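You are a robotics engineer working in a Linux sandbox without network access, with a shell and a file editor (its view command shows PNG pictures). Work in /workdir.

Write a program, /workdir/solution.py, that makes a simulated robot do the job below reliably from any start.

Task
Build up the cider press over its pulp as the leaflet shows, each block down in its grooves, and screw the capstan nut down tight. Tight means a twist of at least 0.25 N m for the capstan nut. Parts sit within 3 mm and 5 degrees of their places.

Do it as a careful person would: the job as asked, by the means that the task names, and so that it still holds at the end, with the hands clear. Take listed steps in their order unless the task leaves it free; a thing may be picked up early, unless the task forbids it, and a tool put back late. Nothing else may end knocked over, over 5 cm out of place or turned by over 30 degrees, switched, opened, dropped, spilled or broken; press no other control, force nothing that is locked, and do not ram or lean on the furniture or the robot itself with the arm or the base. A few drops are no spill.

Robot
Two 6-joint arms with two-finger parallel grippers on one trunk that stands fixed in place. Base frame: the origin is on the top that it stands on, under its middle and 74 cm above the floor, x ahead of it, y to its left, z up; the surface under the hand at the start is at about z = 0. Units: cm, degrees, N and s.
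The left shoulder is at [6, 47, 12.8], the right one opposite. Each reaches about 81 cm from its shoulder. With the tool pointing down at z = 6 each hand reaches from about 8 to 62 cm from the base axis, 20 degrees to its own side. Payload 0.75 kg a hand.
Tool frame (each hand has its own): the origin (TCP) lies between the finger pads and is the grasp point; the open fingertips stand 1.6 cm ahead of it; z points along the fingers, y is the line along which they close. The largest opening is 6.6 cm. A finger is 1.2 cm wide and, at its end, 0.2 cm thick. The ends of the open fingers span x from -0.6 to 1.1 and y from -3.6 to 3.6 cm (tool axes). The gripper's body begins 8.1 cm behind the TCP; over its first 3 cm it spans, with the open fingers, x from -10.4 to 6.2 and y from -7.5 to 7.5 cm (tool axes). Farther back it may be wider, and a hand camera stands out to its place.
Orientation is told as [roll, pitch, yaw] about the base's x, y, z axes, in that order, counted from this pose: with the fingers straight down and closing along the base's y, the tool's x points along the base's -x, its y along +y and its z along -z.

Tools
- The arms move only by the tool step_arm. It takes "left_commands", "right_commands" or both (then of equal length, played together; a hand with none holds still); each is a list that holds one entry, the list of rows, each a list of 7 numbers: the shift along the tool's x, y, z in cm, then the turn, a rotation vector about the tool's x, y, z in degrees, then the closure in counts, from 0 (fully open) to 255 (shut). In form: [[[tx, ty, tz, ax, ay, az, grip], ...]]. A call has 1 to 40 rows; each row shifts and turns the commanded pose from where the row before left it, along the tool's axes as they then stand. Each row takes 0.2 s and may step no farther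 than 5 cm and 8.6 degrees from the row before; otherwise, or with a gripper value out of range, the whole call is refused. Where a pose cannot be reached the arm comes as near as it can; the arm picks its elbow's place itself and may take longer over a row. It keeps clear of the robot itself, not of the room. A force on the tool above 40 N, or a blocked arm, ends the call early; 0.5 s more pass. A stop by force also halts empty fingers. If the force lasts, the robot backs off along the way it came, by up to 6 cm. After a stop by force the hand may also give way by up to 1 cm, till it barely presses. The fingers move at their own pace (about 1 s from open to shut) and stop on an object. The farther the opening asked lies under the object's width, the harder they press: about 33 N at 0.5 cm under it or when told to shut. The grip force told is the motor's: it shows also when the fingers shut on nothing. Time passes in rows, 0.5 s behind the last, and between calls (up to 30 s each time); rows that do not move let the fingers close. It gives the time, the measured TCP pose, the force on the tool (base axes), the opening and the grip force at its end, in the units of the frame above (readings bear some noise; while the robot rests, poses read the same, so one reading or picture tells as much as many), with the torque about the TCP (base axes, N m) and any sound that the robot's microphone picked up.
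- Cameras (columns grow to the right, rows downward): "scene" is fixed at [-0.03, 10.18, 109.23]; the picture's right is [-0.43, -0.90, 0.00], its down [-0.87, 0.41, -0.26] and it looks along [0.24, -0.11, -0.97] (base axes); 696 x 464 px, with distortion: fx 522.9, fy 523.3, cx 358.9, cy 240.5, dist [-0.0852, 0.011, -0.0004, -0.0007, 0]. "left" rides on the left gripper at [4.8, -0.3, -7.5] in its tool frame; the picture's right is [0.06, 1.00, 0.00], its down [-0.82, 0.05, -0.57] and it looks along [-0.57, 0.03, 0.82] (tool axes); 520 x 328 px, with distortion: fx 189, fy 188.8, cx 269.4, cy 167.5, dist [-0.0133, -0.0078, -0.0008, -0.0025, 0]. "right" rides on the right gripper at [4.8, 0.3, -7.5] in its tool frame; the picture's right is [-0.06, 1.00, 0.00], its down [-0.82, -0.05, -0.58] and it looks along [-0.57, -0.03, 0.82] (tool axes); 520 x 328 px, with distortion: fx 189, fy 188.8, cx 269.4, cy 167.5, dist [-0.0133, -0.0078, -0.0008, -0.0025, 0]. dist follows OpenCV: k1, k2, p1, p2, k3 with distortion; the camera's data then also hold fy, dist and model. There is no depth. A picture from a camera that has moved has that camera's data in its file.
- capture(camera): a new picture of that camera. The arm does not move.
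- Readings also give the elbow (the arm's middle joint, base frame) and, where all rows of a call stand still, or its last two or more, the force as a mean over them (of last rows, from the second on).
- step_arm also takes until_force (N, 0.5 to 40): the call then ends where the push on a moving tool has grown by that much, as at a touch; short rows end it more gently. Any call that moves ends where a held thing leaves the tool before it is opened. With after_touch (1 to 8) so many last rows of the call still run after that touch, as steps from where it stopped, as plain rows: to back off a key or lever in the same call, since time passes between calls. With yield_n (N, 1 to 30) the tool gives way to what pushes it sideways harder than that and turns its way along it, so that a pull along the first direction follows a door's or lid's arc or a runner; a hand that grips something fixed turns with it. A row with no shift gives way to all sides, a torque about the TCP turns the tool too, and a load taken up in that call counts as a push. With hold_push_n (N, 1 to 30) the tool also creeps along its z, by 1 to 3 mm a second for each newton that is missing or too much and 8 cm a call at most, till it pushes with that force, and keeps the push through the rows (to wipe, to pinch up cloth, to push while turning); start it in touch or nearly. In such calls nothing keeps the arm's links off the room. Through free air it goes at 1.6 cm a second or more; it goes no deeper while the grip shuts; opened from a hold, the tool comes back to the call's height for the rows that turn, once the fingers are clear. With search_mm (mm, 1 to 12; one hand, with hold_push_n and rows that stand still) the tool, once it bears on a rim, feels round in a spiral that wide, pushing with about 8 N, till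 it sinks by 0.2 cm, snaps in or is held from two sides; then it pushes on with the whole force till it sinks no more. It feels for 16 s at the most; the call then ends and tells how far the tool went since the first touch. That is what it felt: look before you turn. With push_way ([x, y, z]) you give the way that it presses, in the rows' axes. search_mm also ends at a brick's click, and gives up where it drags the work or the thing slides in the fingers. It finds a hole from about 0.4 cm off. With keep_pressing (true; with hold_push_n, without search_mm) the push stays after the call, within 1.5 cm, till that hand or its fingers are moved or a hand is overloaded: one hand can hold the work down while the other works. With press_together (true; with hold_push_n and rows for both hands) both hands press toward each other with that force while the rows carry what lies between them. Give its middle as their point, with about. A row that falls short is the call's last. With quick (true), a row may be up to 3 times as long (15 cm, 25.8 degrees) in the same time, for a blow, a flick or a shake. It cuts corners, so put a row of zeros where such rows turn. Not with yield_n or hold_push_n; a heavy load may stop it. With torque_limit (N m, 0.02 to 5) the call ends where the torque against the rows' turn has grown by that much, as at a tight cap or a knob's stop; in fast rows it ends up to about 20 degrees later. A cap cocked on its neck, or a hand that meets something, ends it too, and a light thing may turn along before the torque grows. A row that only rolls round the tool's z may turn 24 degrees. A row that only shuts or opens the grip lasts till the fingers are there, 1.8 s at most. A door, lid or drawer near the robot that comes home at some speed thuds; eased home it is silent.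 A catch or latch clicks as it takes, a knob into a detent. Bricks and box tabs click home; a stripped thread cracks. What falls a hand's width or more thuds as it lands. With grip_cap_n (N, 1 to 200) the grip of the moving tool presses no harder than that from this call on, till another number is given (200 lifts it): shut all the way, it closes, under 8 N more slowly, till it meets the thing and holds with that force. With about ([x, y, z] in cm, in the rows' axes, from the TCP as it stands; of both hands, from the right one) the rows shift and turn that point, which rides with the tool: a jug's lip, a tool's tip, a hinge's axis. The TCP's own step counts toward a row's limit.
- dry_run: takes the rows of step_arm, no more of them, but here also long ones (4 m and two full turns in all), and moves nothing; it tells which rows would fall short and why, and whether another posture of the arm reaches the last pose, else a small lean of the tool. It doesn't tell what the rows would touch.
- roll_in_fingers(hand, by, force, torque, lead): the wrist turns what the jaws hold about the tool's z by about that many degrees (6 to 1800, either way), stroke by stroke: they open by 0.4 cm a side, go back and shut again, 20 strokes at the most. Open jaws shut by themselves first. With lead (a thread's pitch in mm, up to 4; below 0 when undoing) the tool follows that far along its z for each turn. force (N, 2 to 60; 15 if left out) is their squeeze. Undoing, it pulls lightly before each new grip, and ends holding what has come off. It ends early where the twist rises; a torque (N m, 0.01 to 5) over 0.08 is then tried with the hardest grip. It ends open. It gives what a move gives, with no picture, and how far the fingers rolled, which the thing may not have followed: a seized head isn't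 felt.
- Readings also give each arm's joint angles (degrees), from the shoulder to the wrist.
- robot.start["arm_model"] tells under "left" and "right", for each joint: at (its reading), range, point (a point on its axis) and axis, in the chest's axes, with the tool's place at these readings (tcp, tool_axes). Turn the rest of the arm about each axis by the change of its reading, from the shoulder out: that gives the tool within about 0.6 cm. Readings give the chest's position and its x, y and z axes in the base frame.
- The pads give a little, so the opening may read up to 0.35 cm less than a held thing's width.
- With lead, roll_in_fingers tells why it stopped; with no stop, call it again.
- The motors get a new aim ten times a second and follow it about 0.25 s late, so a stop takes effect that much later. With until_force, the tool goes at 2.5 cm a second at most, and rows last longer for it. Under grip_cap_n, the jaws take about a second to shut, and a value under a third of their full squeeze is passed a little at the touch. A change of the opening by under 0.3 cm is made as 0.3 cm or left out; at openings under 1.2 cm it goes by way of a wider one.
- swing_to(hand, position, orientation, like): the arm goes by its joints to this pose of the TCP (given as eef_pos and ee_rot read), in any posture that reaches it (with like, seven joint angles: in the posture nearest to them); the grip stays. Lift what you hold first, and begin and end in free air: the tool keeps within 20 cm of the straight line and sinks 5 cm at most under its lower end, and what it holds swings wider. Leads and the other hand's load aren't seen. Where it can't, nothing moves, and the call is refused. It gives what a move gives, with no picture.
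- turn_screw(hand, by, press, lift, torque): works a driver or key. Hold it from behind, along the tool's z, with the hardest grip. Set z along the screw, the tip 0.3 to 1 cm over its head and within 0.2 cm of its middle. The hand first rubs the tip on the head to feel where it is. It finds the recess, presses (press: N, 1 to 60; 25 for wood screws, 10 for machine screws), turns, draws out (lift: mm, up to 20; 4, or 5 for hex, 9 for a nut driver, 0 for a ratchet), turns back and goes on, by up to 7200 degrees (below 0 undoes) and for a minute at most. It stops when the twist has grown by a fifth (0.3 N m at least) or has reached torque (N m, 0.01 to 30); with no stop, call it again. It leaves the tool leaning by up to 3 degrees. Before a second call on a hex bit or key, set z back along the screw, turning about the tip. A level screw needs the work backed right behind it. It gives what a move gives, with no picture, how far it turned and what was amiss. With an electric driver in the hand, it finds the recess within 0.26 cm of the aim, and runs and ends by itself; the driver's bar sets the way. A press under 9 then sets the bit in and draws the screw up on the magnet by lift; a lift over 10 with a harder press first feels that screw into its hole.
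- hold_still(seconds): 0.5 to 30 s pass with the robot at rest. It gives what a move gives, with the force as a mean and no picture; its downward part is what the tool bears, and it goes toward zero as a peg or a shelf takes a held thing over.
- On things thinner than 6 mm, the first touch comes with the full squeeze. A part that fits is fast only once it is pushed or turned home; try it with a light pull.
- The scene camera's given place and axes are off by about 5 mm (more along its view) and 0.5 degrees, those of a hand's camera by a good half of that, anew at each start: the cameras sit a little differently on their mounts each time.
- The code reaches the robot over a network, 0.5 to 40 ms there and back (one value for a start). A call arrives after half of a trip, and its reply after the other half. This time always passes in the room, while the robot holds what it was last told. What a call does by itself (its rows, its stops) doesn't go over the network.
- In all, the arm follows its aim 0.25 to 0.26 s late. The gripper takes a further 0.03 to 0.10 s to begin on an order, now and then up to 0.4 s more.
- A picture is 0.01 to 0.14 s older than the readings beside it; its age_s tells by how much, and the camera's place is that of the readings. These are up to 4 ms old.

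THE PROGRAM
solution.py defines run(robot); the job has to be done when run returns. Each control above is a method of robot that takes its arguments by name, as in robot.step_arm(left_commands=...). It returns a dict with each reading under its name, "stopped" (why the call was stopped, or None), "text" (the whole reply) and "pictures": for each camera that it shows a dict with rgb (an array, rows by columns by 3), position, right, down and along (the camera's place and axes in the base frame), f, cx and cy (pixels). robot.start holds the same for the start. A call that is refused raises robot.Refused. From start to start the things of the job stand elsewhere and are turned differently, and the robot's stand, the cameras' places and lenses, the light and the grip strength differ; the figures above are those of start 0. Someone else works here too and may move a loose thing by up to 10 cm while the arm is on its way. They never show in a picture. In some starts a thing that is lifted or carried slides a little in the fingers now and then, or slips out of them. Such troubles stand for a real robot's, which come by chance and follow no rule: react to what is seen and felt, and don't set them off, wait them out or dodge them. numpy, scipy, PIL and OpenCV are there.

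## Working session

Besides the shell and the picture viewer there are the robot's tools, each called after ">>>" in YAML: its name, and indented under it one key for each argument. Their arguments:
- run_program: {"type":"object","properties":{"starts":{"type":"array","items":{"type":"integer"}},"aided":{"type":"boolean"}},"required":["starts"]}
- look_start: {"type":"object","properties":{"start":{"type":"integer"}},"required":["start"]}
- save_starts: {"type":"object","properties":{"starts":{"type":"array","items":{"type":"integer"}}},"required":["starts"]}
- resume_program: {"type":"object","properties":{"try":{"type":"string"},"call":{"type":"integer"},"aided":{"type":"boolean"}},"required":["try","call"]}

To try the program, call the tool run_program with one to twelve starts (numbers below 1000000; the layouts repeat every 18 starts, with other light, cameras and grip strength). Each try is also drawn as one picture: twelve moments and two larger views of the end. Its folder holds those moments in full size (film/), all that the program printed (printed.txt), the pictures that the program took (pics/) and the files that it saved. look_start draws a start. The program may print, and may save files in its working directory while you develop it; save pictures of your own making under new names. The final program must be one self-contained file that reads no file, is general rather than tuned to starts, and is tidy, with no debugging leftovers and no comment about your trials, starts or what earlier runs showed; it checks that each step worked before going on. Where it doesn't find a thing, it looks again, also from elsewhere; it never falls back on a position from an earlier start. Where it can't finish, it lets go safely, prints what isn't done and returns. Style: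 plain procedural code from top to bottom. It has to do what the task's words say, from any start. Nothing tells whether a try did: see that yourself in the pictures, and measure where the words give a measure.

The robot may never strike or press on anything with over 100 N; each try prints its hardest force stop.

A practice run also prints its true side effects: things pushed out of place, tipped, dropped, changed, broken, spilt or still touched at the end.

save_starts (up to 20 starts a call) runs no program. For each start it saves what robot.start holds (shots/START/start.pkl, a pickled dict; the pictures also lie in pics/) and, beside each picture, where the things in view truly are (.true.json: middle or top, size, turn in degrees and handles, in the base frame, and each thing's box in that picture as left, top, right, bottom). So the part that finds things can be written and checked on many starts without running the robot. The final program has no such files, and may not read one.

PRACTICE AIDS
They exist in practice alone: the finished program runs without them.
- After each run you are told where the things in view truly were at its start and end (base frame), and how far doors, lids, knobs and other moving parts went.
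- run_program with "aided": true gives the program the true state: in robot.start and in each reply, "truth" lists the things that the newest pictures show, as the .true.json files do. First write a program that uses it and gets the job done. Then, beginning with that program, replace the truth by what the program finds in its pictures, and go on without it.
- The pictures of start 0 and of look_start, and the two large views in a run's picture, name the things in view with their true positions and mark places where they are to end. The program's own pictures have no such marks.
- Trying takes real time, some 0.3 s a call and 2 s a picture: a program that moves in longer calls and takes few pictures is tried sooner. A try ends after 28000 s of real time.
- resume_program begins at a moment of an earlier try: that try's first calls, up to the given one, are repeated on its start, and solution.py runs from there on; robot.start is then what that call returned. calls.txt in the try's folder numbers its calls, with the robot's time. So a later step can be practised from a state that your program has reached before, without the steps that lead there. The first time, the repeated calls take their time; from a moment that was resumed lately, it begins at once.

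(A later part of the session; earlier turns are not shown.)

```bash
cd /workdir/dev; cat parts.py; cat kin.py
```

```text
from geo import *

# ---------------------------------------------------------------- the parts of the kit (cm)

BOARD_TOP = 1.1
RIM = 13.7                  # the staves' tops over the board; the press's frame lies there, on the spindle
PULP, SPINDLE_TOP, SPINDLE = -1.2, 7.9, 0.68
PLATE_FLOOR, PLATE_TOP, KNOB_X, KNOB_TOP = 1.3, 1.8, 5.6, 3.5
GROOVE = 3.3                # from the spindle to the middle of a block
NOTCH_FLOOR = 2.0


def plate_strip(x0, y0, y1, radius=7.05):
    """The outline of a half plate beyond x0, between y0 and y1."""
    y0, y1 = np.clip([y0, y1], -np.sqrt(radius ** 2 - x0 ** 2), np.sqrt(radius ** 2 - x0 ** 2))
    return np.vstack([arc(radius, *np.degrees(np.arcsin([y0 / radius, y1 / radius])), 4), [[x0, y0], [x0, y1]]])


def notched_block(half, teeth):
    return [box(-half, half, -1, 1, 0, NOTCH_FLOOR)] + [box(a, b, -1, 1, NOTCH_FLOOR, 2.6) for a, b in teeth]


SHAPES = {
    'half plate': make_shape([prism(plate_strip(0.25, -8, 8), 0, PLATE_FLOOR), disc(0.7, PLATE_TOP, KNOB_TOP, KNOB_X)]
                             + [prism(plate_strip(*strip), PLATE_FLOOR, PLATE_TOP)
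                                for strip in ((0.25, -8, -4.4), (0.95, -2.2, 2.2), (0.25, 4.4, 8))],
                             bore=(0.92, [PLATE_FLOOR]), spacing=0.25),
    'long block': make_shape(notched_block(5.2, [(-5.2, -4.4), (-2.2, 2.2), (4.4, 5.2)])),
    'dark block': make_shape(notched_block(4.8, [(-4.8, -1.5), (1.5, 4.8)])),
    'thrust bar': make_shape([box(-4.6, 4.6, -1.4, 1.4, 0, 1.2)], bore=(0.77, [0, 1.2])),
    'collar': make_shape([disc(1.6, 0, 0.6, step=7.5)], bore=(0.72, [0, 0.6])),
    'nut': make_shape([disc(1.55, 0, 2.4), box(-2.9, 2.9, -0.47, 0.47, 0.65, 2.39),
                       box(-0.47, 0.47, -2.9, 2.9, 0.65, 2.39)], bore=(0.75, [0, 2.4]), spacing=0.15),
    'press': make_shape([apply(spin(z=15 * k), box(7.28, 8.02, -0.84, 0.84, -8, 0)) for k in range(24)]
                        + [np.vstack([disc(SPINDLE, PULP, SPINDLE_TOP - 0.3), disc(0.45, PULP, SPINDLE_TOP)]),
                           box(-0.15, 0.15, 5.87, 7.28, PULP, 0), box(-0.15, 0.15, -7.28, -5.87, PULP, 0),
                           disc(8.22, -2.42, -1.2, step=6), disc(9.8, -11, -9.9, step=6), disc(7.33, -8, PULP, step=7.5)],
                        spacing=0.3, unseen=1),
    'board': make_shape([box(-15, 15, -40, 40, -BOARD_TOP, 0)], spacing=0.7),
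}
PRESS_HULL = make_shape([disc(8.3, -11, 0), disc(10, -RIM, -9.8), box(-12.5, -9, -1.5, 1.5, -RIM, -9.8),
                         disc(SPINDLE, 0, SPINDLE_TOP, step=30)], unseen=4)
LEAFLET = make_shape([np.vstack([box(0, 19.3, -21, 21, 0, 0.1), box(18, 19.3, -21, 21, 26.4, 26.5)])], unseen=1)
COUNT = {'half plate': 2, 'long block': 2, 'dark block': 2, 'thrust bar': 1, 'collar': 1, 'nut': 1}
LEVEL = {'half plate': -1.12}
LEVEL['long block'] = LEVEL['half plate'] + PLATE_FLOOR
LEVEL['dark block'] = LEVEL['long block'] + NOTCH_FLOOR
LEVEL['thrust bar'] = LEVEL['dark block'] + NOTCH_FLOOR
LEVEL['collar'] = LEVEL['thrust bar'] + 1.2
LEVEL['nut'] = LEVEL['collar'] + 0.6
from geo import *

# ---------------------------------------------------------------- the arms' kinematics

HANDS = ('left', 'right')
TOOL_DOWN = np.diag([-1.0, 1.0, -1.0, 1.0])


def read_tool(reply, hand):
    T = np.eye(4)
    T[:3, :3] = Rotation.from_euler('xyz', reply[hand + '_ee_rot'], degrees=True).as_matrix()
    T = T @ TOOL_DOWN
    T[:3, 3] = reply[hand + '_eef_pos']
    return T


def read_links(start, hand):
    """The shoulder's place and the lengths of upper arm, forearm and hand."""
    model = start['arm_model'][hand]
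    shoulder, elbow, wrist = (np.array(model['point'][i]) for i in (1, 3, 5))
    chest = np.array(start['chest position']) + shoulder @ np.array(start['chest axes'])
    return {'shoulder': chest, 'upper': np.linalg.norm(elbow - shoulder), 'fore': np.linalg.norm(wrist - elbow),
            'hand': np.linalg.norm(model['tcp'] - wrist)}


def forearm_frame(arm, q):
    """At the wrist, with z along the forearm and y along the elbow's axis."""
    turned = pose(arm['shoulder'], (0, 0, q[0]))
    return turned @ spin(y=q[1]) @ shift(z=arm['upper']) @ spin(y=q[2]) @ shift(z=arm['fore'])


def tool_at(arm, q):
    return forearm_frame(arm, q) @ spin(z=q[3]) @ spin(y=q[4]) @ spin(z=q[5]) @ shift(z=arm['hand'])


def joints_for(arm, T):
    """Waist, shoulder, elbow, forearm roll, wrist bend and tool roll for a tool pose, the elbow up."""
    d = T[:3, 3] - arm['hand'] * T[:3, 2] - arm['shoulder']
    a, b, span = arm['upper'], arm['fore'], np.linalg.norm(d)
    bend = np.arccos(np.clip((span ** 2 - a * a - b * b) / (2 * a * b), -1, 1))
    rise = np.arctan2(np.hypot(d[0], d[1]), d[2]) - np.arctan2(b * np.sin(bend), a + b * np.cos(bend))
    q = np.r_[heading(d), np.degrees([rise, bend]), 0, 0, 0]
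    R = forearm_frame(arm, q)[:3, :3].T @ T[:3, :3]
    q[3:] = np.degrees([np.arctan2(R[1, 2], R[0, 2]), np.arccos(np.clip(R[2, 2], -1, 1)), np.arctan2(R[2, 1], -R[2, 0])])
    return q


def rows_between(poses, grip):
    steps = [six(inv(A) @ B) for A, B in zip(poses, poses[1:])]
    return [[*map(float, step), int(grip)] for step in steps]


def straight(A, B, pace=3.0, turn=7.0):
    """Poses from A (left out) to B along a straight line."""
    d = six(inv(A) @ B)
    count = int(max(1, np.ceil(np.linalg.norm(d[:3]) / pace), np.ceil(np.linalg.norm(d[3:]) / turn)))
    return [A @ pose(d[:3] * k / count, d[3:] * k / count) for k in range(1, count + 1)]
```

```bash
cd /workdir/dev; cat plan.py
```

```text
from kin import *
from parts import *

# ---------------------------------------------------------------- room for the arm

PINCH = shift(0.35, 0, 1.0)     # the middle of the pads, in the tool's frame
FINGER = np.vstack([box(-0.2, 0.95, 0, 0.3, 1.55, 1.6), box(-2.9, 2.9, 0.4, 2.9, -7, -5)])
PALM = [box(-2.4, 2.4, -7.6, 7.6, -10.5, -6.7), box(2.4, 6.3, -2.5, 2.5, -11, -6.8),
        box(-12.7, -2.4, -2.5, 2.5, -13.7, -8.2), box(-3.5, 3.5, -3.5, 3.5, -23, -10.5)]
JOINT_LOW = np.array([-170, -85, 20, -115, 14, -170])
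JOINT_HIGH = np.array([170, 76, 158, 115, 122, 170])


def skin(solids, spacing):
    """Points all over the surface of convex solids."""
    points = []
    for corners in solids:
        points += list(corners)
        for a, b, c in corners[ConvexHull(corners).simplices]:
            n = int(np.ceil(np.linalg.norm([b - a, c - a, c - b], axis=1).max() / spacing))
            points += [a + (b - a) * i / n + (c - a) * j / n for i in range(n + 1) for j in range(n + 1 - i)]
    points = np.array(points)
    return points[np.unique(np.round(points / spacing), axis=0, return_index=True)[1]]


FINGER_SKIN = np.vstack([FINGER, skin([FINGER], 0.7)])
PALM_SKIN = np.vstack(PALM + [skin(PALM, 1.5)])


def finger_pair(points, opening):
    return [(points + (0, opening / 2, 0)) * (1, side, 1) for side in (1, -1)]


def gripper_shape(opening, palm=True):
    solids = finger_pair(FINGER, opening) + PALM * palm
    return make_shape(solids, unseen=len(solids))


def gripper_skin(opening):
    """Points on the gripper, and the room that each should have beyond the fingertips' room."""
    points = np.vstack(finger_pair(FINGER_SKIN, opening) + [PALM_SKIN])
    return points, np.clip(0.1 * (1.6 - points[:, 2]), 0, 0.9)


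def room(points, spare, obstacles, most=2.5):
    """How far the points, each with room to spare, stay from the table and the obstacles (shape, pose)."""
    least = min(most, (points[:, 2] - spare).min())
    for shape, T in obstacles:
        local = (points - T[:3, 3]) @ T[:3, :3]
        near = np.maximum(shape['low'] - local, local - shape['high']).max(axis=1) - spare < least
        if near.any():
            least = min(least, (depth_in(shape, local[near]) - spare[near]).min())
    return least


def true_tool(arm, q):
    """Where the tool truly is at these readings: the joints are off by their offsets, the tool by a drift too."""
    T = tool_at(arm, q + arm['offsets'])
    return shift(*T[:3, 3]) @ arm['drift'] @ shift(*-T[:3, 3]) @ T


def joints(arm, X):
    """The readings at which the tool truly is at X."""
    at = X[:3, 3] - arm['drift'][:3, 3]
    return joints_for(arm, shift(*at) @ inv(arm['drift']) @ shift(*-at) @ X) - arm['offsets']


def leeway(q):
    """Degrees to the nearest end of a joint's range."""
    return np.minimum(q - JOINT_LOW, JOINT_HIGH - q).min()


def arm_room(arm, q, body, obstacles):
    """The room of the forearm and of the points that ride with the tool."""
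    forearm = apply(forearm_frame(arm, q + arm['offsets']), np.outer(np.linspace(-30, 0, 9), UP))
    points = np.vstack([apply(true_tool(arm, q), body[0]), forearm])
    return room(points, np.r_[body[1], np.full(9, 4.5)], obstacles)


def joint_line(arm, corners, pace=3.0, turn=7.0):
    """Joint angles along straight lines through the corners (the first left out), a row apart."""
    path = []
    for a, b in zip(corners, corners[1:]):
        marks = [tool_at(arm, a + (b - a) * s) for s in np.linspace(0, 1, 5)]
        most = max(max(np.array(gap(A, B)) / (pace, turn)) for A, B in zip(marks, marks[1:]))
        count = max(1, int(np.ceil(4 * most)))
        path += [a + (b - a) * k / count for k in range(1, count + 1)]
    return path


def find_way(arm, start, goal, body, obstacles, rng):
    """The corners of a short way through free air between two postures, or None."""
    ends = [(tool_at(arm, q), min(arm_room(arm, q, body, obstacles), 1.0) - 0.15) for q in (start, goal)]
    ways = [[start, goal]]
    for _ in range(400):
        bulges = rng.normal([0, -14, 0, 0, 0, 0], [14, 10, 14, 10, 14, 14], (2, 6)) * rng.uniform(0.3, 1.3)
        bulges[1] = bulges[rng.integers(2)]
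        vias = [start + (goal - start) * s + bulge for s, bulge in zip(np.sort(rng.uniform(0, 1, 2)), bulges)]
        if min(map(leeway, vias)) > 0:
            ways.append([start, *vias, goal])
    ways.sort(key=lambda way: np.linalg.norm(np.diff(way, axis=0) * [1, 1, 0.8, 0.3, 0.5, 0.2], axis=1).sum())
    for way in ways:
        for q in rng.permutation(joint_line(arm, way, 1.5, 7.0)):
            T = tool_at(arm, q)
            wanted = min(2.0, *(least + 0.15 * gap(T, end)[0] for end, least in ends))
            if arm_room(arm, q, body, obstacles) < wanted:
                break
        else:
            return way
    return None


# ---------------------------------------------------------------- grasps


def grasp_sites(kind):
    """Frames on a part between two faces that the pads can take: (frame with y across them, width, cost)."""
    if kind == 'half plate':
        return [(pose((KNOB_X, 0, 2.85), (0, 0, a)), 1.4, 0.0) for a in range(0, 360, 15)]
    if kind == 'collar':
        return [(pose((0, 0, 0.2), (0, 0, a)), 3.2, 0.0) for a in range(0, 360, 30)]
    if kind == 'nut':
        return [(pose((0, 0, 1.6), (0, 0, a)), 5.8, 0.0) for a in range(0, 360, 90)]
    if kind == 'thrust bar':
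        sites = [(shift(x, 0, 0.6), 2.8) for x in (-0.8, 0, 0.8)]
    else:
        sites = [(shift(x, 0, z), 2.0) for x in (-3.3, -2.2, -1.1, 0, 1.1, 2.2, 3.3) for z in (1.4, 1.8)]
        full_height = (-1, 0, 1) if kind == 'long block' else (-3.1, 3.1)
        sites += [(pose((x, 0, 1.3), (90, 0, 0)), 2.6) for x in full_height]
    return [(F @ spin(z=a), width, 0.04 * F[0, 3] ** 2 + 0.5 * (F[2, 3] - 1.4) * (width == 2.0))
            for F, width in sites for a in (0, 180)]


def grasps(kind, T):
    """The ways to take a part that lies at T, each with the tool's pose in the part's frame."""
    for F, width, cost in grasp_sites(kind):
        for lean in np.arange(-180, 180, 7.5):
            G = F @ spin(y=lean) @ TOOL_DOWN @ inv(PINCH)
            if (T @ G)[2, 2] < -0.6 and abs((T @ G)[2, 1]) < 0.55:
                yield {'site': F, 'tool': G, 'width': width, 'cost': cost + 3 * (1 + (T @ G)[2, 2])}


def backed_off(X, by):
    """A tool pose drawn back, half along the fingers and half upward."""
    return shift(*by * unit(UP - X[:3, 2])) @ X


def poses_cost(arm, poses, opening, obstacles):
    """How tight some tool poses are for the joints and for the gripper; infinite where one is out of the question."""
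    postures = [joints(arm, X) for X in poses]
    loose = min(map(leeway, postures))
    if loose < 0 or np.abs(np.diff(postures, axis=0)).max(initial=0) > 70:
        return np.inf
    body, least = gripper_skin(opening), 1.2
    for q in postures:
        least = min(least, arm_room(arm, q, body, obstacles))
        if least < 0.12:
            return np.inf
    return 0.5 / least + 3 * max(0, 1 - loose / 18) ** 2


def best_move(arms, kind, T, goals, obstacles):
    """The best hand, grasp and goal to bring a part from T to one of the goals, or None.

    A goal lists poses of the part, from the one over its place down to its place.
    """
    best, least = None, np.inf
    for grasp in sorted(grasps(kind, T), key=lambda grasp: grasp['cost']):
        X = T @ grasp['tool']
        for arm in arms:
            cost = grasp['cost'] + 0.8 + 0.15 * max(0, -T[1, 3] * np.sign(arm['shoulder'][1]))
            if cost < least:
                cost += poses_cost(arm, [backed_off(X, 7), backed_off(X, 2.5), X], wide(grasp), obstacles) - 0.4
            for goal in goals:
                if cost < least:
                    poses = [P @ grasp['tool'] for P in goal]
                    poses.append(backed_off(poses[-1], 3))
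                    total = cost - 0.4 + poses_cost(arm, poses, min(6.6, grasp['width'] + 1.3), obstacles)
                    if total < least:
                        best, least = (arm, grasp, goal), total
    return best and (*best, least)


def wide(grasp):
    """The opening with which the fingers go round a part."""
    return min(6.6, grasp['width'] + 2.6)
```

```bash
cd /workdir/dev; sed -n 1,270p act.py
```

```text
from plan import *

# ---------------------------------------------------------------- moving the arms

DEAD_BAND = np.array([0.15, 0.85, 0.45, 0.2, 0.3, 0.22])    # degrees by which friction holds each joint back
TOO_LITTLE = np.array([0.05, 0.1, 0.1, 0.1, 0.1, 0.2])      # degrees that are not worth moving a joint for
SHOULDER = np.array([0, 1.0, 0, 0, 0, 0])
FOREARM = make_shape([box(-4, 4, -4, 4, -33, 3)], unseen=1)
SHUT = 255


class Trouble(Exception):
    """A step did not work out; the job takes stock and goes on from there."""


def take_readings(job, reply):
    for arm in job['arms']:
        arm['read'] = read_tool(reply, arm['name'])
        arm['q'] = joints_for(arm, arm['read'])
        arm['opening'] = reply[arm['name'] + '_opening']
        arm['twist'] = -np.array(reply[arm['name'] + '_ft_torque']) @ arm['read'][:3, 2]
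        if arm['load']:
            arm['load']['pose'] = tool(arm) @ arm['hold']


def tool(arm):
    return true_tool(arm, arm['q'])


def other(job, arm):
    return job['arms'][arm is job['arms'][0]]


def play(job, arm, rows, **options):
    """Runs rows; gives the reason if they were stopped."""
    for first in range(0, len(rows), 40):
        reply = job['robot'].step_arm(**{arm['name'] + '_commands': [rows[first:first + 40]]}, **options)
        take_readings(job, reply)
        for row in rows[first:first + 40]:
            arm['aim'] = arm['aim'] @ pose(row[:3], row[3:6])
        if reply['stopped'] or gap(arm['aim'], arm['read'])[0] > 4:
            arm['aim'] = arm['read']
        if arm['load'] and arm['opening'] < arm['grasp']['width'] - 0.7:
            thing, arm['load'] = arm['load'], None
            forget(job, thing)
            raise Trouble(f"the {thing['kind']} slipped out of the {arm['name']} hand")
        if reply['stopped']:
            return reply['stopped']
    return None


def drive(job, arm, path, free=True):
    """Goes through joint angles, aiming each joint ahead by what friction and weight hold it back."""
    aims, last, side = [arm['aim']], arm['q'], np.zeros(6)
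    for q in path:
        moving = np.abs(q - last) > TOO_LITTLE
        side, last = np.where(moving, np.sign(q - last), side), np.where(moving, q, last)
        aims += straight(aims[-1], tool_at(arm, q + arm['sag'] + side * DEAD_BAND), 4.8, 8.4)
    stopped = play(job, arm, rows_between(aims + aims[-1:], arm['grip']))
    if stopped:
        raise Trouble(f"the {arm['name']} arm was stopped: {stopped}")
    if free:
        arm['sag'] = np.clip(arm['sag'] + 0.45 * np.clip(path[-1] - arm['q'], -0.9, 0.9), -1.4, 1.4)


def glide(job, arm, *poses, pace=1.0, free=True):
    """Takes the tool along straight lines through true poses."""
    marks = [tool(arm)]
    for X in poses:
        marks += straight(marks[-1], X, pace, 5.0)
    path = [joints(arm, X) for X in marks[1:]]
    if min(map(leeway, path)) < min(-6, leeway(arm['q']) - 1):
        raise Trouble(f"the {arm['name']} arm cannot reach there")
    drive(job, arm, path, free)


def line_up(job, arm, frame, P, within, free=True):
    """Brings a frame that rides with the tool to P, within so much along and about its axes.

    Small misses are made up with the shoulder and the wrist alone, since those slip in the finest steps.
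    """
    within, light = np.array(within), np.eye(6)[[1, 3, 4, 5]]
    for attempt in range(9):
        now = tool(arm) @ frame
        miss = six(inv(now) @ P) / within
        if np.abs(miss).max() < 1:
            break
        if attempt > 1 and gap(now, P)[0] > 0.9:
            raise Trouble(f"the {arm['name']} hand is held back")
        effects = np.array([six(inv(now) @ true_tool(arm, arm['q'] + one) @ frame) / within for one in light]).T
        step = np.linalg.lstsq(effects, miss, rcond=None)[0]
        if np.abs(effects @ step - miss).max() > 0.8 or np.abs(step).max() > 2.5:
            glide(job, arm, P @ inv(frame), pace=0.8, free=free)
        else:
            step[0] *= abs(six(inv(now) @ P)[:3] @ now[2, :3]) > 0.7 * within[2]
            drive(job, arm, [arm['q'] + step @ light], free)


def raised(arm, q, by):
    """The posture in which the shoulder alone has raised the tool by so much."""
    return q + SHOULDER * by / ((true_tool(arm, q + SHOULDER) - true_tool(arm, q)) @ PINCH)[2, 3]


def swung(arm, frame, P, by):
    """The pose from which the shoulder alone lowers a frame that rides with the tool by so much to P."""
    return true_tool(arm, raised(arm, joints(arm, P @ inv(frame)), by)) @ frame


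def heave(job, arm, by):
    """Raises or lowers the tool with the shoulder alone, which leaves it lined up."""
    drive(job, arm, joint_line(arm, [arm['q'], raised(arm, arm['q'], by)], pace=0.4), free=False)


def counts_for(opening):
    return int(np.clip(round(SHUT * (1 - opening / 6.6)), 0, SHUT))


def set_grip(job, arm, opening):
    """Opens the fingers that far, or shuts them where the opening is 0."""
    arm['grip'] = counts_for(opening)
    play(job, arm, [[0.0] * 6 + [arm['grip']]])


def forget(job, thing):
    job['things'] = [one for one in job['things'] if one is not thing]


def obstacles_for(job, *without):
    return job['fixtures'] + [(SHAPES[thing['kind']], thing['pose']) for thing in job['things']
                              if not any(thing is one for one in without)]


def arm_solids(arm, q, opening):
    return [(gripper_shape(opening), true_tool(arm, q)), (FOREARM, forearm_frame(arm, q + arm['offsets']))]


def travel(job, arm, X):
    """Takes the tool to a true pose by a way round everything."""
    points, spare = gripper_skin(max(arm['opening'], 6.6 * (1 - arm['grip'] / SHUT)))
    if arm['load']:
        carried = apply(arm['hold'], skin(SHAPES[arm['load']['kind']]['solids'], 0.9))
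        points, spare = np.vstack([points, carried]), np.r_[spare, np.zeros(len(carried))]
    partner = other(job, arm)
    obstacles = obstacles_for(job, arm['load']) + arm_solids(partner, partner['q'], partner['opening'])
    way = find_way(arm, arm['q'], joints(arm, X), (points, spare), obstacles, job['dice'])
    if way is None:
        raise Trouble(f"the {arm['name']} arm finds no free way")
    drive(job, arm, joint_line(arm, way, 3.0 if arm['load'] else 4.0, 7.5))


# ---------------------------------------------------------------- looking with the hands' cameras

FINGER_OUTLINE = [((-1.32, 0.23, -3), (-0.1, 0, 1.6)), ((0, 0, 1.6), (0.76, 0, 1.6)), ((0.86, 0.25, 1.6), (1.85, 1.95, -3))]
IN_HAND = (0.35, 0.15, 0.35, 3, 9, 3)       # how far a load may have slid, along and about the axes of the pads
AT_REST = (0.1, 0.1, 0.03, 0.2, 0.2, 0.7)
ASTRAY = (0.5, 0.5, 0.5, 4, 4, 5)
SHOWS = 0.33                                # the least share of a thing's edges that counts as seen


def camera_skew(view, read, opening):
    """How a hand's camera sits beside its given place, told by the outline of the dark fingers in its picture."""
    share = np.linspace(0.05, 0.95, 24)[:, None]
    lines = [((np.array(line) + (0, opening / 2, 0)) * (1, side, 1))[::side] for side in (1, -1) for line in FINGER_OUTLINE]
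    points = apply(inv(view['read']) @ read, np.vstack([a + share * (b - a) for a, b in lines]))
    grey, move = cv2.GaussianBlur(view['rgb'].mean(axis=2), (0, 0), 0.7), np.zeros(6)
    for span in (16, 8, 3, 3):
        pixels = project(view, apply(pose(move[:3], move[3:]), points))
        along = unit(np.gradient(pixels.reshape(len(lines), -1, 2), axis=1).reshape(-1, 2))
        outward, steps = np.c_[along[:, 1], -along[:, 0]], np.arange(-span, span + 0.1, 0.25)
        tone = read_at(grey if span < 4 else np.log(grey + 25), pixels[:, None] + steps[:, None] * outward[:, None])
        edges = pixels + steps[np.gradient(tone, axis=1).argmax(axis=1), None] * outward

        def misses(guess):
            off = np.sum((edges - project(view, apply(pose(guess[:3], guess[3:]), points))) * outward, axis=1)
            return np.r_[off / (1 + off ** 2) ** 0.4 / 1.5, guess / 0.28]
        move = least_squares(misses, move).x
    return inv(pose(move[:3], move[3:]))


def make_arm(start, hand):
    arm = dict(read_links(start, hand), name=hand, offsets=np.zeros(6), drift=STILL, fixes=[], sag=-0.45 * SHOULDER,
               grip=0, load=None, aim=read_tool(start, hand))
    view = make_view(start['pictures'][hand])
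    arm['skew'] = camera_skew(view, arm['aim'], start[hand + '_opening'])
    arm['mount'] = inv(arm['aim']) @ view['read'] @ arm['skew']
    return arm


def learn_drift(arm, X, sure):
    """Takes in that the tool truly is at X; the joints' offsets are fitted to all the fixes that were sure."""
    def misses(guess):
        offs = [six(inv(shift(*guess[6:]) @ tool_at(arm, q + guess[:6])) @ Y) for q, Y in arm['fixes']]
        return np.r_[(np.array(offs) / np.repeat([0.15, 0.45], 3)).ravel(), guess / np.repeat([2.5, 0.5], [6, 3])]
    if sure and all(np.abs(q - arm['q']).max() > 10 for q, _ in arm['fixes']):
        arm['fixes'] = arm['fixes'][-15:] + [(arm['q'], X)]
        arm['offsets'] = least_squares(misses, np.zeros(9), loss='soft_l1', f_scale=2, max_nfev=12).x[:6]
    T = tool_at(arm, arm['q'] + arm['offsets'])
    arm['drift'] = X @ inv(T)
    arm['drift'][:3, 3] = (X - T)[:3, 3]


def look(job, arm):
    view = make_view(job['robot'].capture(camera=arm['name'])['pictures'][arm['name']])
    arm['mount'] = inv(arm['read']) @ view['read'] @ arm['skew']
    return dict(view, camera=arm['name'], pose=tool(arm) @ arm['mount'])


def screens_in(job, view, thing):
    """What may hide a thing's edges from a camera: (shape, pose in its frame, margin)."""
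    screens = [(gripper_shape(arm['opening'] + 0.2, arm['name'] != view['camera']), tool(arm), 0.2) for arm in job['arms']]
    screens += [(SHAPES[one['kind']], one['pose'], -0.02 if one['placed'] else 0.05)
                for one in [job['press']] + job['things'] if one is not thing]
    return [(shape, inv(view['pose']) @ T, margin) for shape, T, margin in screens]


def sighting(job, view, thing, stiff, reach=None, moves=(STILL,)):
    """A thing's pose in a camera's frame, the share of its edges that showed, their number and the information."""
    case = view, SHAPES[thing['kind']], inv(view['pose']) @ thing['pose'], stiff, screens_in(job, view, thing)
    return locate(*case, reach, moves) if reach else fit(*case, spans=(3, 2, 2))


def sight(job, view, thing, stiff, reach, moves=(STILL,)):
    """Measures a thing's pose anew in one picture; tells whether it showed."""
    T, share = sighting(job, view, thing, stiff, reach, moves)[:2]
    if share > SHOWS:
        thing['pose'] = view['pose'] @ T
    return share > SHOWS


def in_hand(arm):
    """The stiffness with which a load is expected where it was held, the reach of a search, and its likely slides."""
    hold = inv(PINCH) @ arm['hold']
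    return stiffness(IN_HAND, hold), 1.0, [inv(hold) @ spin(y=a) @ hold for a in (0, -10, 10, -22, 22)]


def trusted(T, info):
    """The information of a sighting, less what errors common to all its edges take away."""
    away = T[:3, :3].T @ T[:3, 3]
    floor = np.diag([0.015, 0.015, 0.015, 0.12, 0.12, 0.12]) ** 2
    floor[:3, :3] += np.outer(away, away) * 0.004 ** 2
    return np.linalg.solve(np.eye(6) + info @ floor, info)


def sight_press(job, view, spread):
    """The press in a hand's picture; it is sought farther off where it does not show as expected."""
    found = sighting(job, view, job['press'], stiffness(spread), 2.5 * spread[0])
    if found[1] < 0.48 and found[2] > 150:
        corners = [spin(x, y, z) for x in (-3, 3) for y in (-3, 3) for z in (-3, 3)]
        wider = sighting(job, view, job['press'], stiffness([1.5] * 3 + [4.5] * 3), 4, corners)
        if wider[1] > max(0.45, found[1] + 0.08):
            return wider, True
    return found, False


def survey(job, arms, loose=None, rough=False, turns=(0,)):
    """Looks at the press with the hands' cameras; learns their drifts and where the parts on and over it are.

    loose is a part that is held or may have moved, by one of the turns too. Gives the greatest share of its
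    edges that a picture showed.
    """
    views = [look(job, arm) for arm in arms]
    things = [job['press']] + [one for one in job['things'] if one['placed'] and one is not loose] + [loose] * bool(loose)
    holder = next((arm for arm in arms if loose and arm['load'] is loose), None)
    poses = [view['pose'] for view in views] + [thing['pose'] for thing in things]
    slacks = [np.repeat([1.0, 3.0], 3) * (1.5 if not arm['fixes'] else 0.5 if rough else 0.25) for arm in arms]
    slacks += [[1e-3] * 6] + [np.array(ASTRAY) * (2, 2, 2, 5, 5, 9) if one is loose else AT_REST for one in things[1:]]
    search = in_hand(holder) if holder else (stiffness(np.array(ASTRAY) * (1, 1, 1, 1, 1, len(turns))), 1.3, [spin(z=a) for a in turns])
    for searching in (True, False):
        sightings, shares, sure = [], np.zeros((len(views), len(things))), []
        for i, view in enumerate(views):
```

```bash
cd /workdir/dev; sed -n 270,530p act.py
```

```text
        for i, view in enumerate(views):
            for k, thing in enumerate(things):
                if not searching:
                    found = sighting(job, view, thing, stiffness([0.2] * 3 + [1.5] * 3))
                elif k == 0:
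                    found, far = sight_press(job, view, slacks[i])
                    slacks[i] = slacks[i] * (1 + 5 * far)
                elif thing is loose:
                    found = sighting(job, view, thing, *search)
                else:
                    continue
                if found[1] > SHOWS and found[2] > (150 if searching and k == 0 else 20):
                    sightings.append((i, len(views) + k, found[0], trusted(found[0], found[3])))
                    shares[i, k] = found[1]
                sure += [found[1] > 0.48 and found[2] > 250] * (k == 0)
        if holder:
            sightings.append((arms.index(holder), len(poses) - 1, inv(holder['mount']) @ holder['hold'], search[0]))
        best = reconcile(poses, slacks, sightings)
        for thing, T in zip(things[1:], best[len(views) + 1:]):
            thing['pose'] = T
        for arm, view, T, fix in zip(arms, views, best, sure):
            view['pose'] = T
            learn_drift(arm, T @ inv(arm['mount']), fix and not searching)
    if holder:
        holder['hold'] = inv(tool(holder)) @ loose['pose']
    if not shares[:, 0].any():
        raise Trouble('the press does not show')
    job['views'] = views
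    return shares[:, -1].max()


def watch_poses(job, arm):
    """Where a hand can look at the top of the press from its own side, and how far from it."""
    side = np.sign(arm['shoulder'][1])
    for away in (23, 26, 29, 33):
        for around in (65, 80, 95, 110, 125):
            for height in (28, 38):
                line = job['press']['pose'] @ shift(z=2.5) @ spin(z=(around - 180) * side) @ spin(y=height - 90)
                yield line @ shift(z=away) @ spin(y=20) @ TOOL_DOWN @ shift(*-arm['mount'][:3, 3]), away


def take_post(job, arm, work=(), part=None):
    """Sends a free hand to watch the press, clear of the other's tool poses and with the part (kind, pose) in view."""
    partner = other(job, arm)
    postures = [partner['q']] + [joints(partner, X) for X in work]
    obstacles = obstacles_for(job) + [solid for q in postures for solid in arm_solids(partner, q, 5)]
    choices = []
    for X, away in watch_poses(job, arm):
        q, eye = joints(arm, X), (X @ arm['mount'])[:3, 3]
        if leeway(q) > 0 and arm_room(arm, q, gripper_skin(6.6), obstacles) > 1.8:
            cost = away / 10 + 0.3 * (gap(tool(arm), X)[0] > 1.5)
            if part:
                points = apply(inv(work[-1]) @ part[1], SHAPES[part[0]]['points'][::5])
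                cost += 3 * hidden_by(gripper_shape(2), apply(inv(work[-1]), eye), points, 0.3).mean()
                cost += abs(unit(eye - part[1][:3, 3]) @ unit((work[-1] @ partner['mount'] - part[1])[:3, 3]))
            choices.append((cost, X))
    if not choices:
        raise Trouble(f"the {arm['name']} hand has no room to watch the press")
    X = min(choices, key=lambda choice: choice[0])[1]
    if gap(tool(arm), X)[0] > 1.5:
        arm['grip'] = 0
        travel(job, arm, X)
        survey(job, [arm], rough=True)


# ---------------------------------------------------------------- picking up and putting in place

UNDER = {'long block': 'half plate', 'dark block': 'long block', 'thrust bar': 'dark block'}
# how closely a part is lined up over its place, along and about its own axes
WITHIN = {'half plate': (0.07, 0.06, 0.25, 1.3, 1.3, 0.5), 'long block': (0.07, 0.05, 0.22, 1.5, 1.2, 0.4),
          'dark block': (0.06, 0.05, 0.22, 1.5, 1.2, 0.5), 'thrust bar': (0.07, 0.07, 0.25, 1.5, 1.5, 0.6),
          'collar': (0.06, 0.06, 0.25, 4, 4, 12), 'nut': (0.06, 0.06, 0.25, 1.5, 1.5, 12)}
LEAD_IN = 0.7               # how far the nut sinks onto the spindle before its thread takes


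def pick(job, arm, thing, grasp):
    """Takes up a thing that the hand hovers over, with a last look from close by."""
    within = np.array([0.15, 0.15, 0.18, 1.5, 2, 1.5])
    line_up(job, arm, PINCH, backed_off(thing['pose'] @ grasp['tool'], 2.5) @ PINCH, 2.2 * within)
    if not sight(job, look(job, arm), thing, stiffness([0.3] * 3 + [2] * 3), 0.8):
        forget(job, thing)
        raise Trouble(f"the {thing['kind']} is not where it was")
    line_up(job, arm, PINCH, thing['pose'] @ grasp['tool'] @ PINCH, within)
    set_grip(job, arm, 0)
    if abs(arm['opening'] - grasp['width'] + 0.15) > 0.4:
        raise Trouble(f"the fingers shut to {arm['opening']} cm on the {thing['kind']}")
    site = inv(tool(arm)) @ thing['pose'] @ grasp['site']
    square = np.degrees(np.cross(site[:3, 1], (0, np.sign(site[1, 1]), 0)))
    arm['hold'] = pose(site[:3, 3] * (1, 0, 1), square) @ shift(*-site[:3, 3]) @ site @ inv(grasp['site'])
    arm['load'], arm['grasp'], thing['placed'] = thing, grasp, False
    glide(job, arm, shift(z=1.5) @ tool(arm), shift(z=4) @ tool(arm))
    if sight(job, look(job, arm), thing, *in_hand(arm)):
        arm['hold'] = inv(tool(arm)) @ thing['pose']


def middle(thing):
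    return apply(thing['pose'], SHAPES[thing['kind']]['middle'])


def placed(job, kind):
    return [thing for thing in job['things'] if thing['placed'] and thing['kind'] == kind]


def place_of(job, kind, side):
    """Where a part belongs in the press as the leaflet shows it."""
    aside = {'half plate': spin(z=90 - 90 * side), 'long block': shift(y=side * GROOVE),
             'dark block': shift(x=side * GROOVE) @ spin(z=90)}.get(kind, STILL)
    return job['press']['pose'] @ shift(z=LEVEL[kind]) @ aside


def seat(job, kind, side):
    """Where a part goes down into the grooves of the parts under it, as those lie."""
    if kind not in UNDER:
        return place_of(job, kind, side)
    level = job['press']['pose'] @ shift(z=LEVEL[kind])
    outward = {'long block': (0, side, 0), 'dark block': (side, 0, 0), 'thrust bar': (0, 0, 0)}[kind]
    ends = []
    for under in placed(job, UNDER[kind]):
        T = inv(level) @ under['pose']
        slot = GROOVE * np.round(outward @ T[:3, :3]) + (2.8 * (kind == 'long block'), 0, 0)
        ends.append(apply(T, slot) * (1, 1, 0))
    along = unit(ends[0] - ends[1])
    return level @ pose((ends[0] - along * (ends[0] @ along)) * (kind != 'thrust bar'), (0, 0, heading(along)))


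def goals_for(job, kind):
    """The ways down into a kind's free places: a pose over the press, then pairs of poses before and after it enters."""
    top = SPINDLE_TOP - LEVEL[kind]
    heights = {'half plate': [3.5, 1.6, 0], 'long block': [3.5, 1.0, 0], 'dark block': [2.7, 1.05, 0],
               'thrust bar': [top + 1.8, top + 0.5, top - 0.8, 1.05, 0], 'collar': [top + 1.8, top + 0.5, top - 0.7, 0.6],
               'nut': [top + 1.8, top + 0.5, top - 0.5]}[kind]
    outward = [1.2 * (kind == 'half plate')] + [0] * 4
    turns = {'half plate': [0], 'collar': range(0, 360, 15), 'nut': range(0, 360, 15)}.get(kind, [0, 180])
    seats = [seat(job, kind, side) for side in (1, -1)[:COUNT[kind]]]
    return [[S @ spin(z=a) @ shift(x, 0, z) for x, z in zip(outward, heights)] for S in seats for a in turns
            if all(np.linalg.norm(middle(one) - apply(S, SHAPES[kind]['middle'])) > 3 for one in placed(job, kind))]


def misfit(thing, P):
    """How far a part lies beside P, and how far it stands over it: by its highest corner, or a ring by its middle."""
    shape, T = SHAPES[thing['kind']], inv(P) @ thing['pose']
    marks = shape['middle'][None] if thing['kind'] in ('collar', 'nut') else shape['corners']
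    return np.linalg.norm((apply(T, shape['middle']) - shape['middle'])[:2]), (apply(T, marks) - marks)[:, 2].max()


def insert(job, arm, goal):
    """Brings the load over its place, lines it up by sight and lowers it, trying again where it lands on an edge."""
    thing, both = arm['load'], [arm, other(job, arm)]
    kind = thing['kind']
    travel(job, arm, goal[0] @ inv(arm['hold']))
    survey(job, both, thing, rough=True)
    for stage in range(1, len(goal) - 1, 2):
        threaded = stage > 1
        within = WITHIN[kind] + np.array([0.15, 0.15, 0, 0, 0, 0]) * threaded
        for attempt in range(10):
            for _ in range(2 if attempt == 0 else 1):
                goal = min(goals_for(job, kind), key=lambda one: sum(gap(one[-1], goal[-1])))
                entry = 0.25 + 0.5 * (goal[stage + 1][2, 3] > job['press']['pose'][2, 3] + SPINDLE_TOP - 1)
                ready = swung(arm, arm['hold'], shift(z=entry) @ goal[stage + 1], (goal[stage] - goal[stage + 1])[2, 3] - entry)
                line_up(job, arm, arm['hold'], ready, within, not threaded)
                if attempt == 0 and not _:
                    survey(job, both, thing)
            heave(job, arm, (goal[stage + 1] - thing['pose'])[2, 3] - 0.15)
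            survey(job, both, thing)
            beside, over = misfit(thing, goal[stage + 1])
            job['notes'].append('%.2f/%.2f' % (beside, over))
            if over < 0.3 and beside < (0.11 + 0.025 * attempt if COUNT[kind] == 2 else 0.25):
                break
            heave(job, arm, max(0.5, (goal[stage] - thing['pose'])[2, 3]))
        else:
            raise Trouble(f'the {kind} does not go in')
    if kind == 'collar':
        glide(job, arm, shift(*(goal[-1] - thing['pose'])[:3, 3]) @ tool(arm), pace=0.5, free=False)


def let_go(job, arm):
    """Opens the fingers round the load and draws them back."""
    arm['load'] = None
    set_grip(job, arm, arm['grasp']['width'] + 1.0)
    glide(job, arm, backed_off(tool(arm), 4.5))


# ---------------------------------------------------------------- screwing the nut down

KEY = shift(z=1.0)          # on the axis that the wrist rolls about, level with the pads
KEY_OPENING, KEY_LIFT = 4.2, 3.2
FIRM = 0.6                  # N m: well over the twist asked for, since the reading holds the wrist's friction too


def key_pose(job, arm, nut):
    """The pose of KEY with the fingers between the nut's wings and the wrist wound back, and how far it leans.

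    Upright, the tool cannot reach the top of the spindle, so it leans toward the shoulder by as little as it can.
    """
    at = np.r_[job['press']['pose'][:2, 3], nut['pose'][2, 3] + 1.8]
    tilt = np.cross(UP, unit((arm['shoulder'] - at) * (1, 1, 0)))
    for lean in range(3, 40):
        poses = [pose(at, tilt * lean) @ spin(z=heading(nut['pose'][:3, 0]) + a) @ TOOL_DOWN for a in range(45, 360, 90)]
        postures = [joints(arm, P @ inv(KEY)) for P in poses]
        choices = [(q[5], P) for q, P in zip(postures, poses) if leeway(q) > 1 and q[2] > 28]
        if choices:
            return min(choices, key=lambda choice: choice[0])[1], lean
    return None, np.inf


def set_key(job, arm, nut):
    """From over the nut, winds the wrist back and lowers the fingers between the wings."""
    for _ in range(4):
        lifted = raised(arm, joints(arm, key_pose(job, arm, nut)[0] @ inv(KEY)), KEY_LIFT)
        drive(job, arm, joint_line(arm, [arm['q'], lifted], turn=8))
        if not survey(job, [arm, other(job, arm)], nut, turns=(0, -18, 18, -36, 36)):
            raise Trouble('the nut does not show on the spindle')
        P = key_pose(job, arm, nut)[0]
        line_up(job, arm, KEY, swung(arm, KEY, P, KEY_LIFT), (0.15, 0.15, 0.45, 2.5, 2.5, 3))
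        heave(job, arm, (P - tool(arm) @ KEY)[2, 3] + 0.25)
        if abs((P - tool(arm) @ KEY)[2, 3]) > 0.3:
            heave(job, arm, np.clip((P - tool(arm) @ KEY)[2, 3], -0.7, 0.7))
        if (tool(arm) @ KEY - P)[2, 3] < 0.45:
            drive(job, arm, [arm['q']], free=False)
            return
        heave(job, arm, KEY_LIFT - (tool(arm) @ KEY - P)[2, 3])
    raise Trouble("the fingers do not go between the nut's wings")


def roll(job, arm, nut, by, step, **options):
    """Rolls the wrist, and the nut with it; gives the reason if it was stopped."""
    before, count = arm['q'][5], int(np.ceil(abs(by) / step))
    stopped = play(job, arm, [[0.0] * 5 + [float(by / count), arm['grip']]] * count, **options)
    if by > 0:
        nut['pose'] = nut['pose'] @ spin(z=before - arm['q'][5])
    return stopped


def screw_down(job, nut):
    """Turns the nut down stroke by stroke, the fingers as a key between its wings, until it is tight."""
    arm = min(job['arms'], key=lambda one: key_pose(job, one, nut)[1])
    P = key_pose(job, arm, nut)[0]
    if P is None:
        raise Trouble('the nut is out of reach')
    take_post(job, other(job, arm), [P @ spin(z=a) @ inv(KEY) for a in range(270, -1, -45)])
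    arm['grip'] = counts_for(KEY_OPENING)
    travel(job, arm, swung(arm, KEY, P, KEY_LIFT) @ inv(KEY))
    survey(job, [arm], rough=True)
    for _ in range(16):
        set_key(job, arm, nut)
        if roll(job, arm, nut, 160 - arm['q'][5], 8, torque_limit=0.15):
            for _ in range(20):
                if arm['twist'] < FIRM and arm['q'][5] < 168:
                    roll(job, arm, nut, 3, 3)
        twist = arm['twist']
        roll(job, arm, nut, -6 - 6 * max(twist, 0), 8)
        heave(job, arm, KEY_LIFT + (key_pose(job, arm, nut)[0] - tool(arm) @ KEY)[2, 3])
        job['notes'].append('%.2f/%.2f' % (misfit(nut, place_of(job, 'nut', 1))[1], twist))
        if twist >= FIRM and misfit(nut, place_of(job, 'nut', 1))[1] < 0.25:
            return twist
    raise Trouble('the nut does not come down tight')
```

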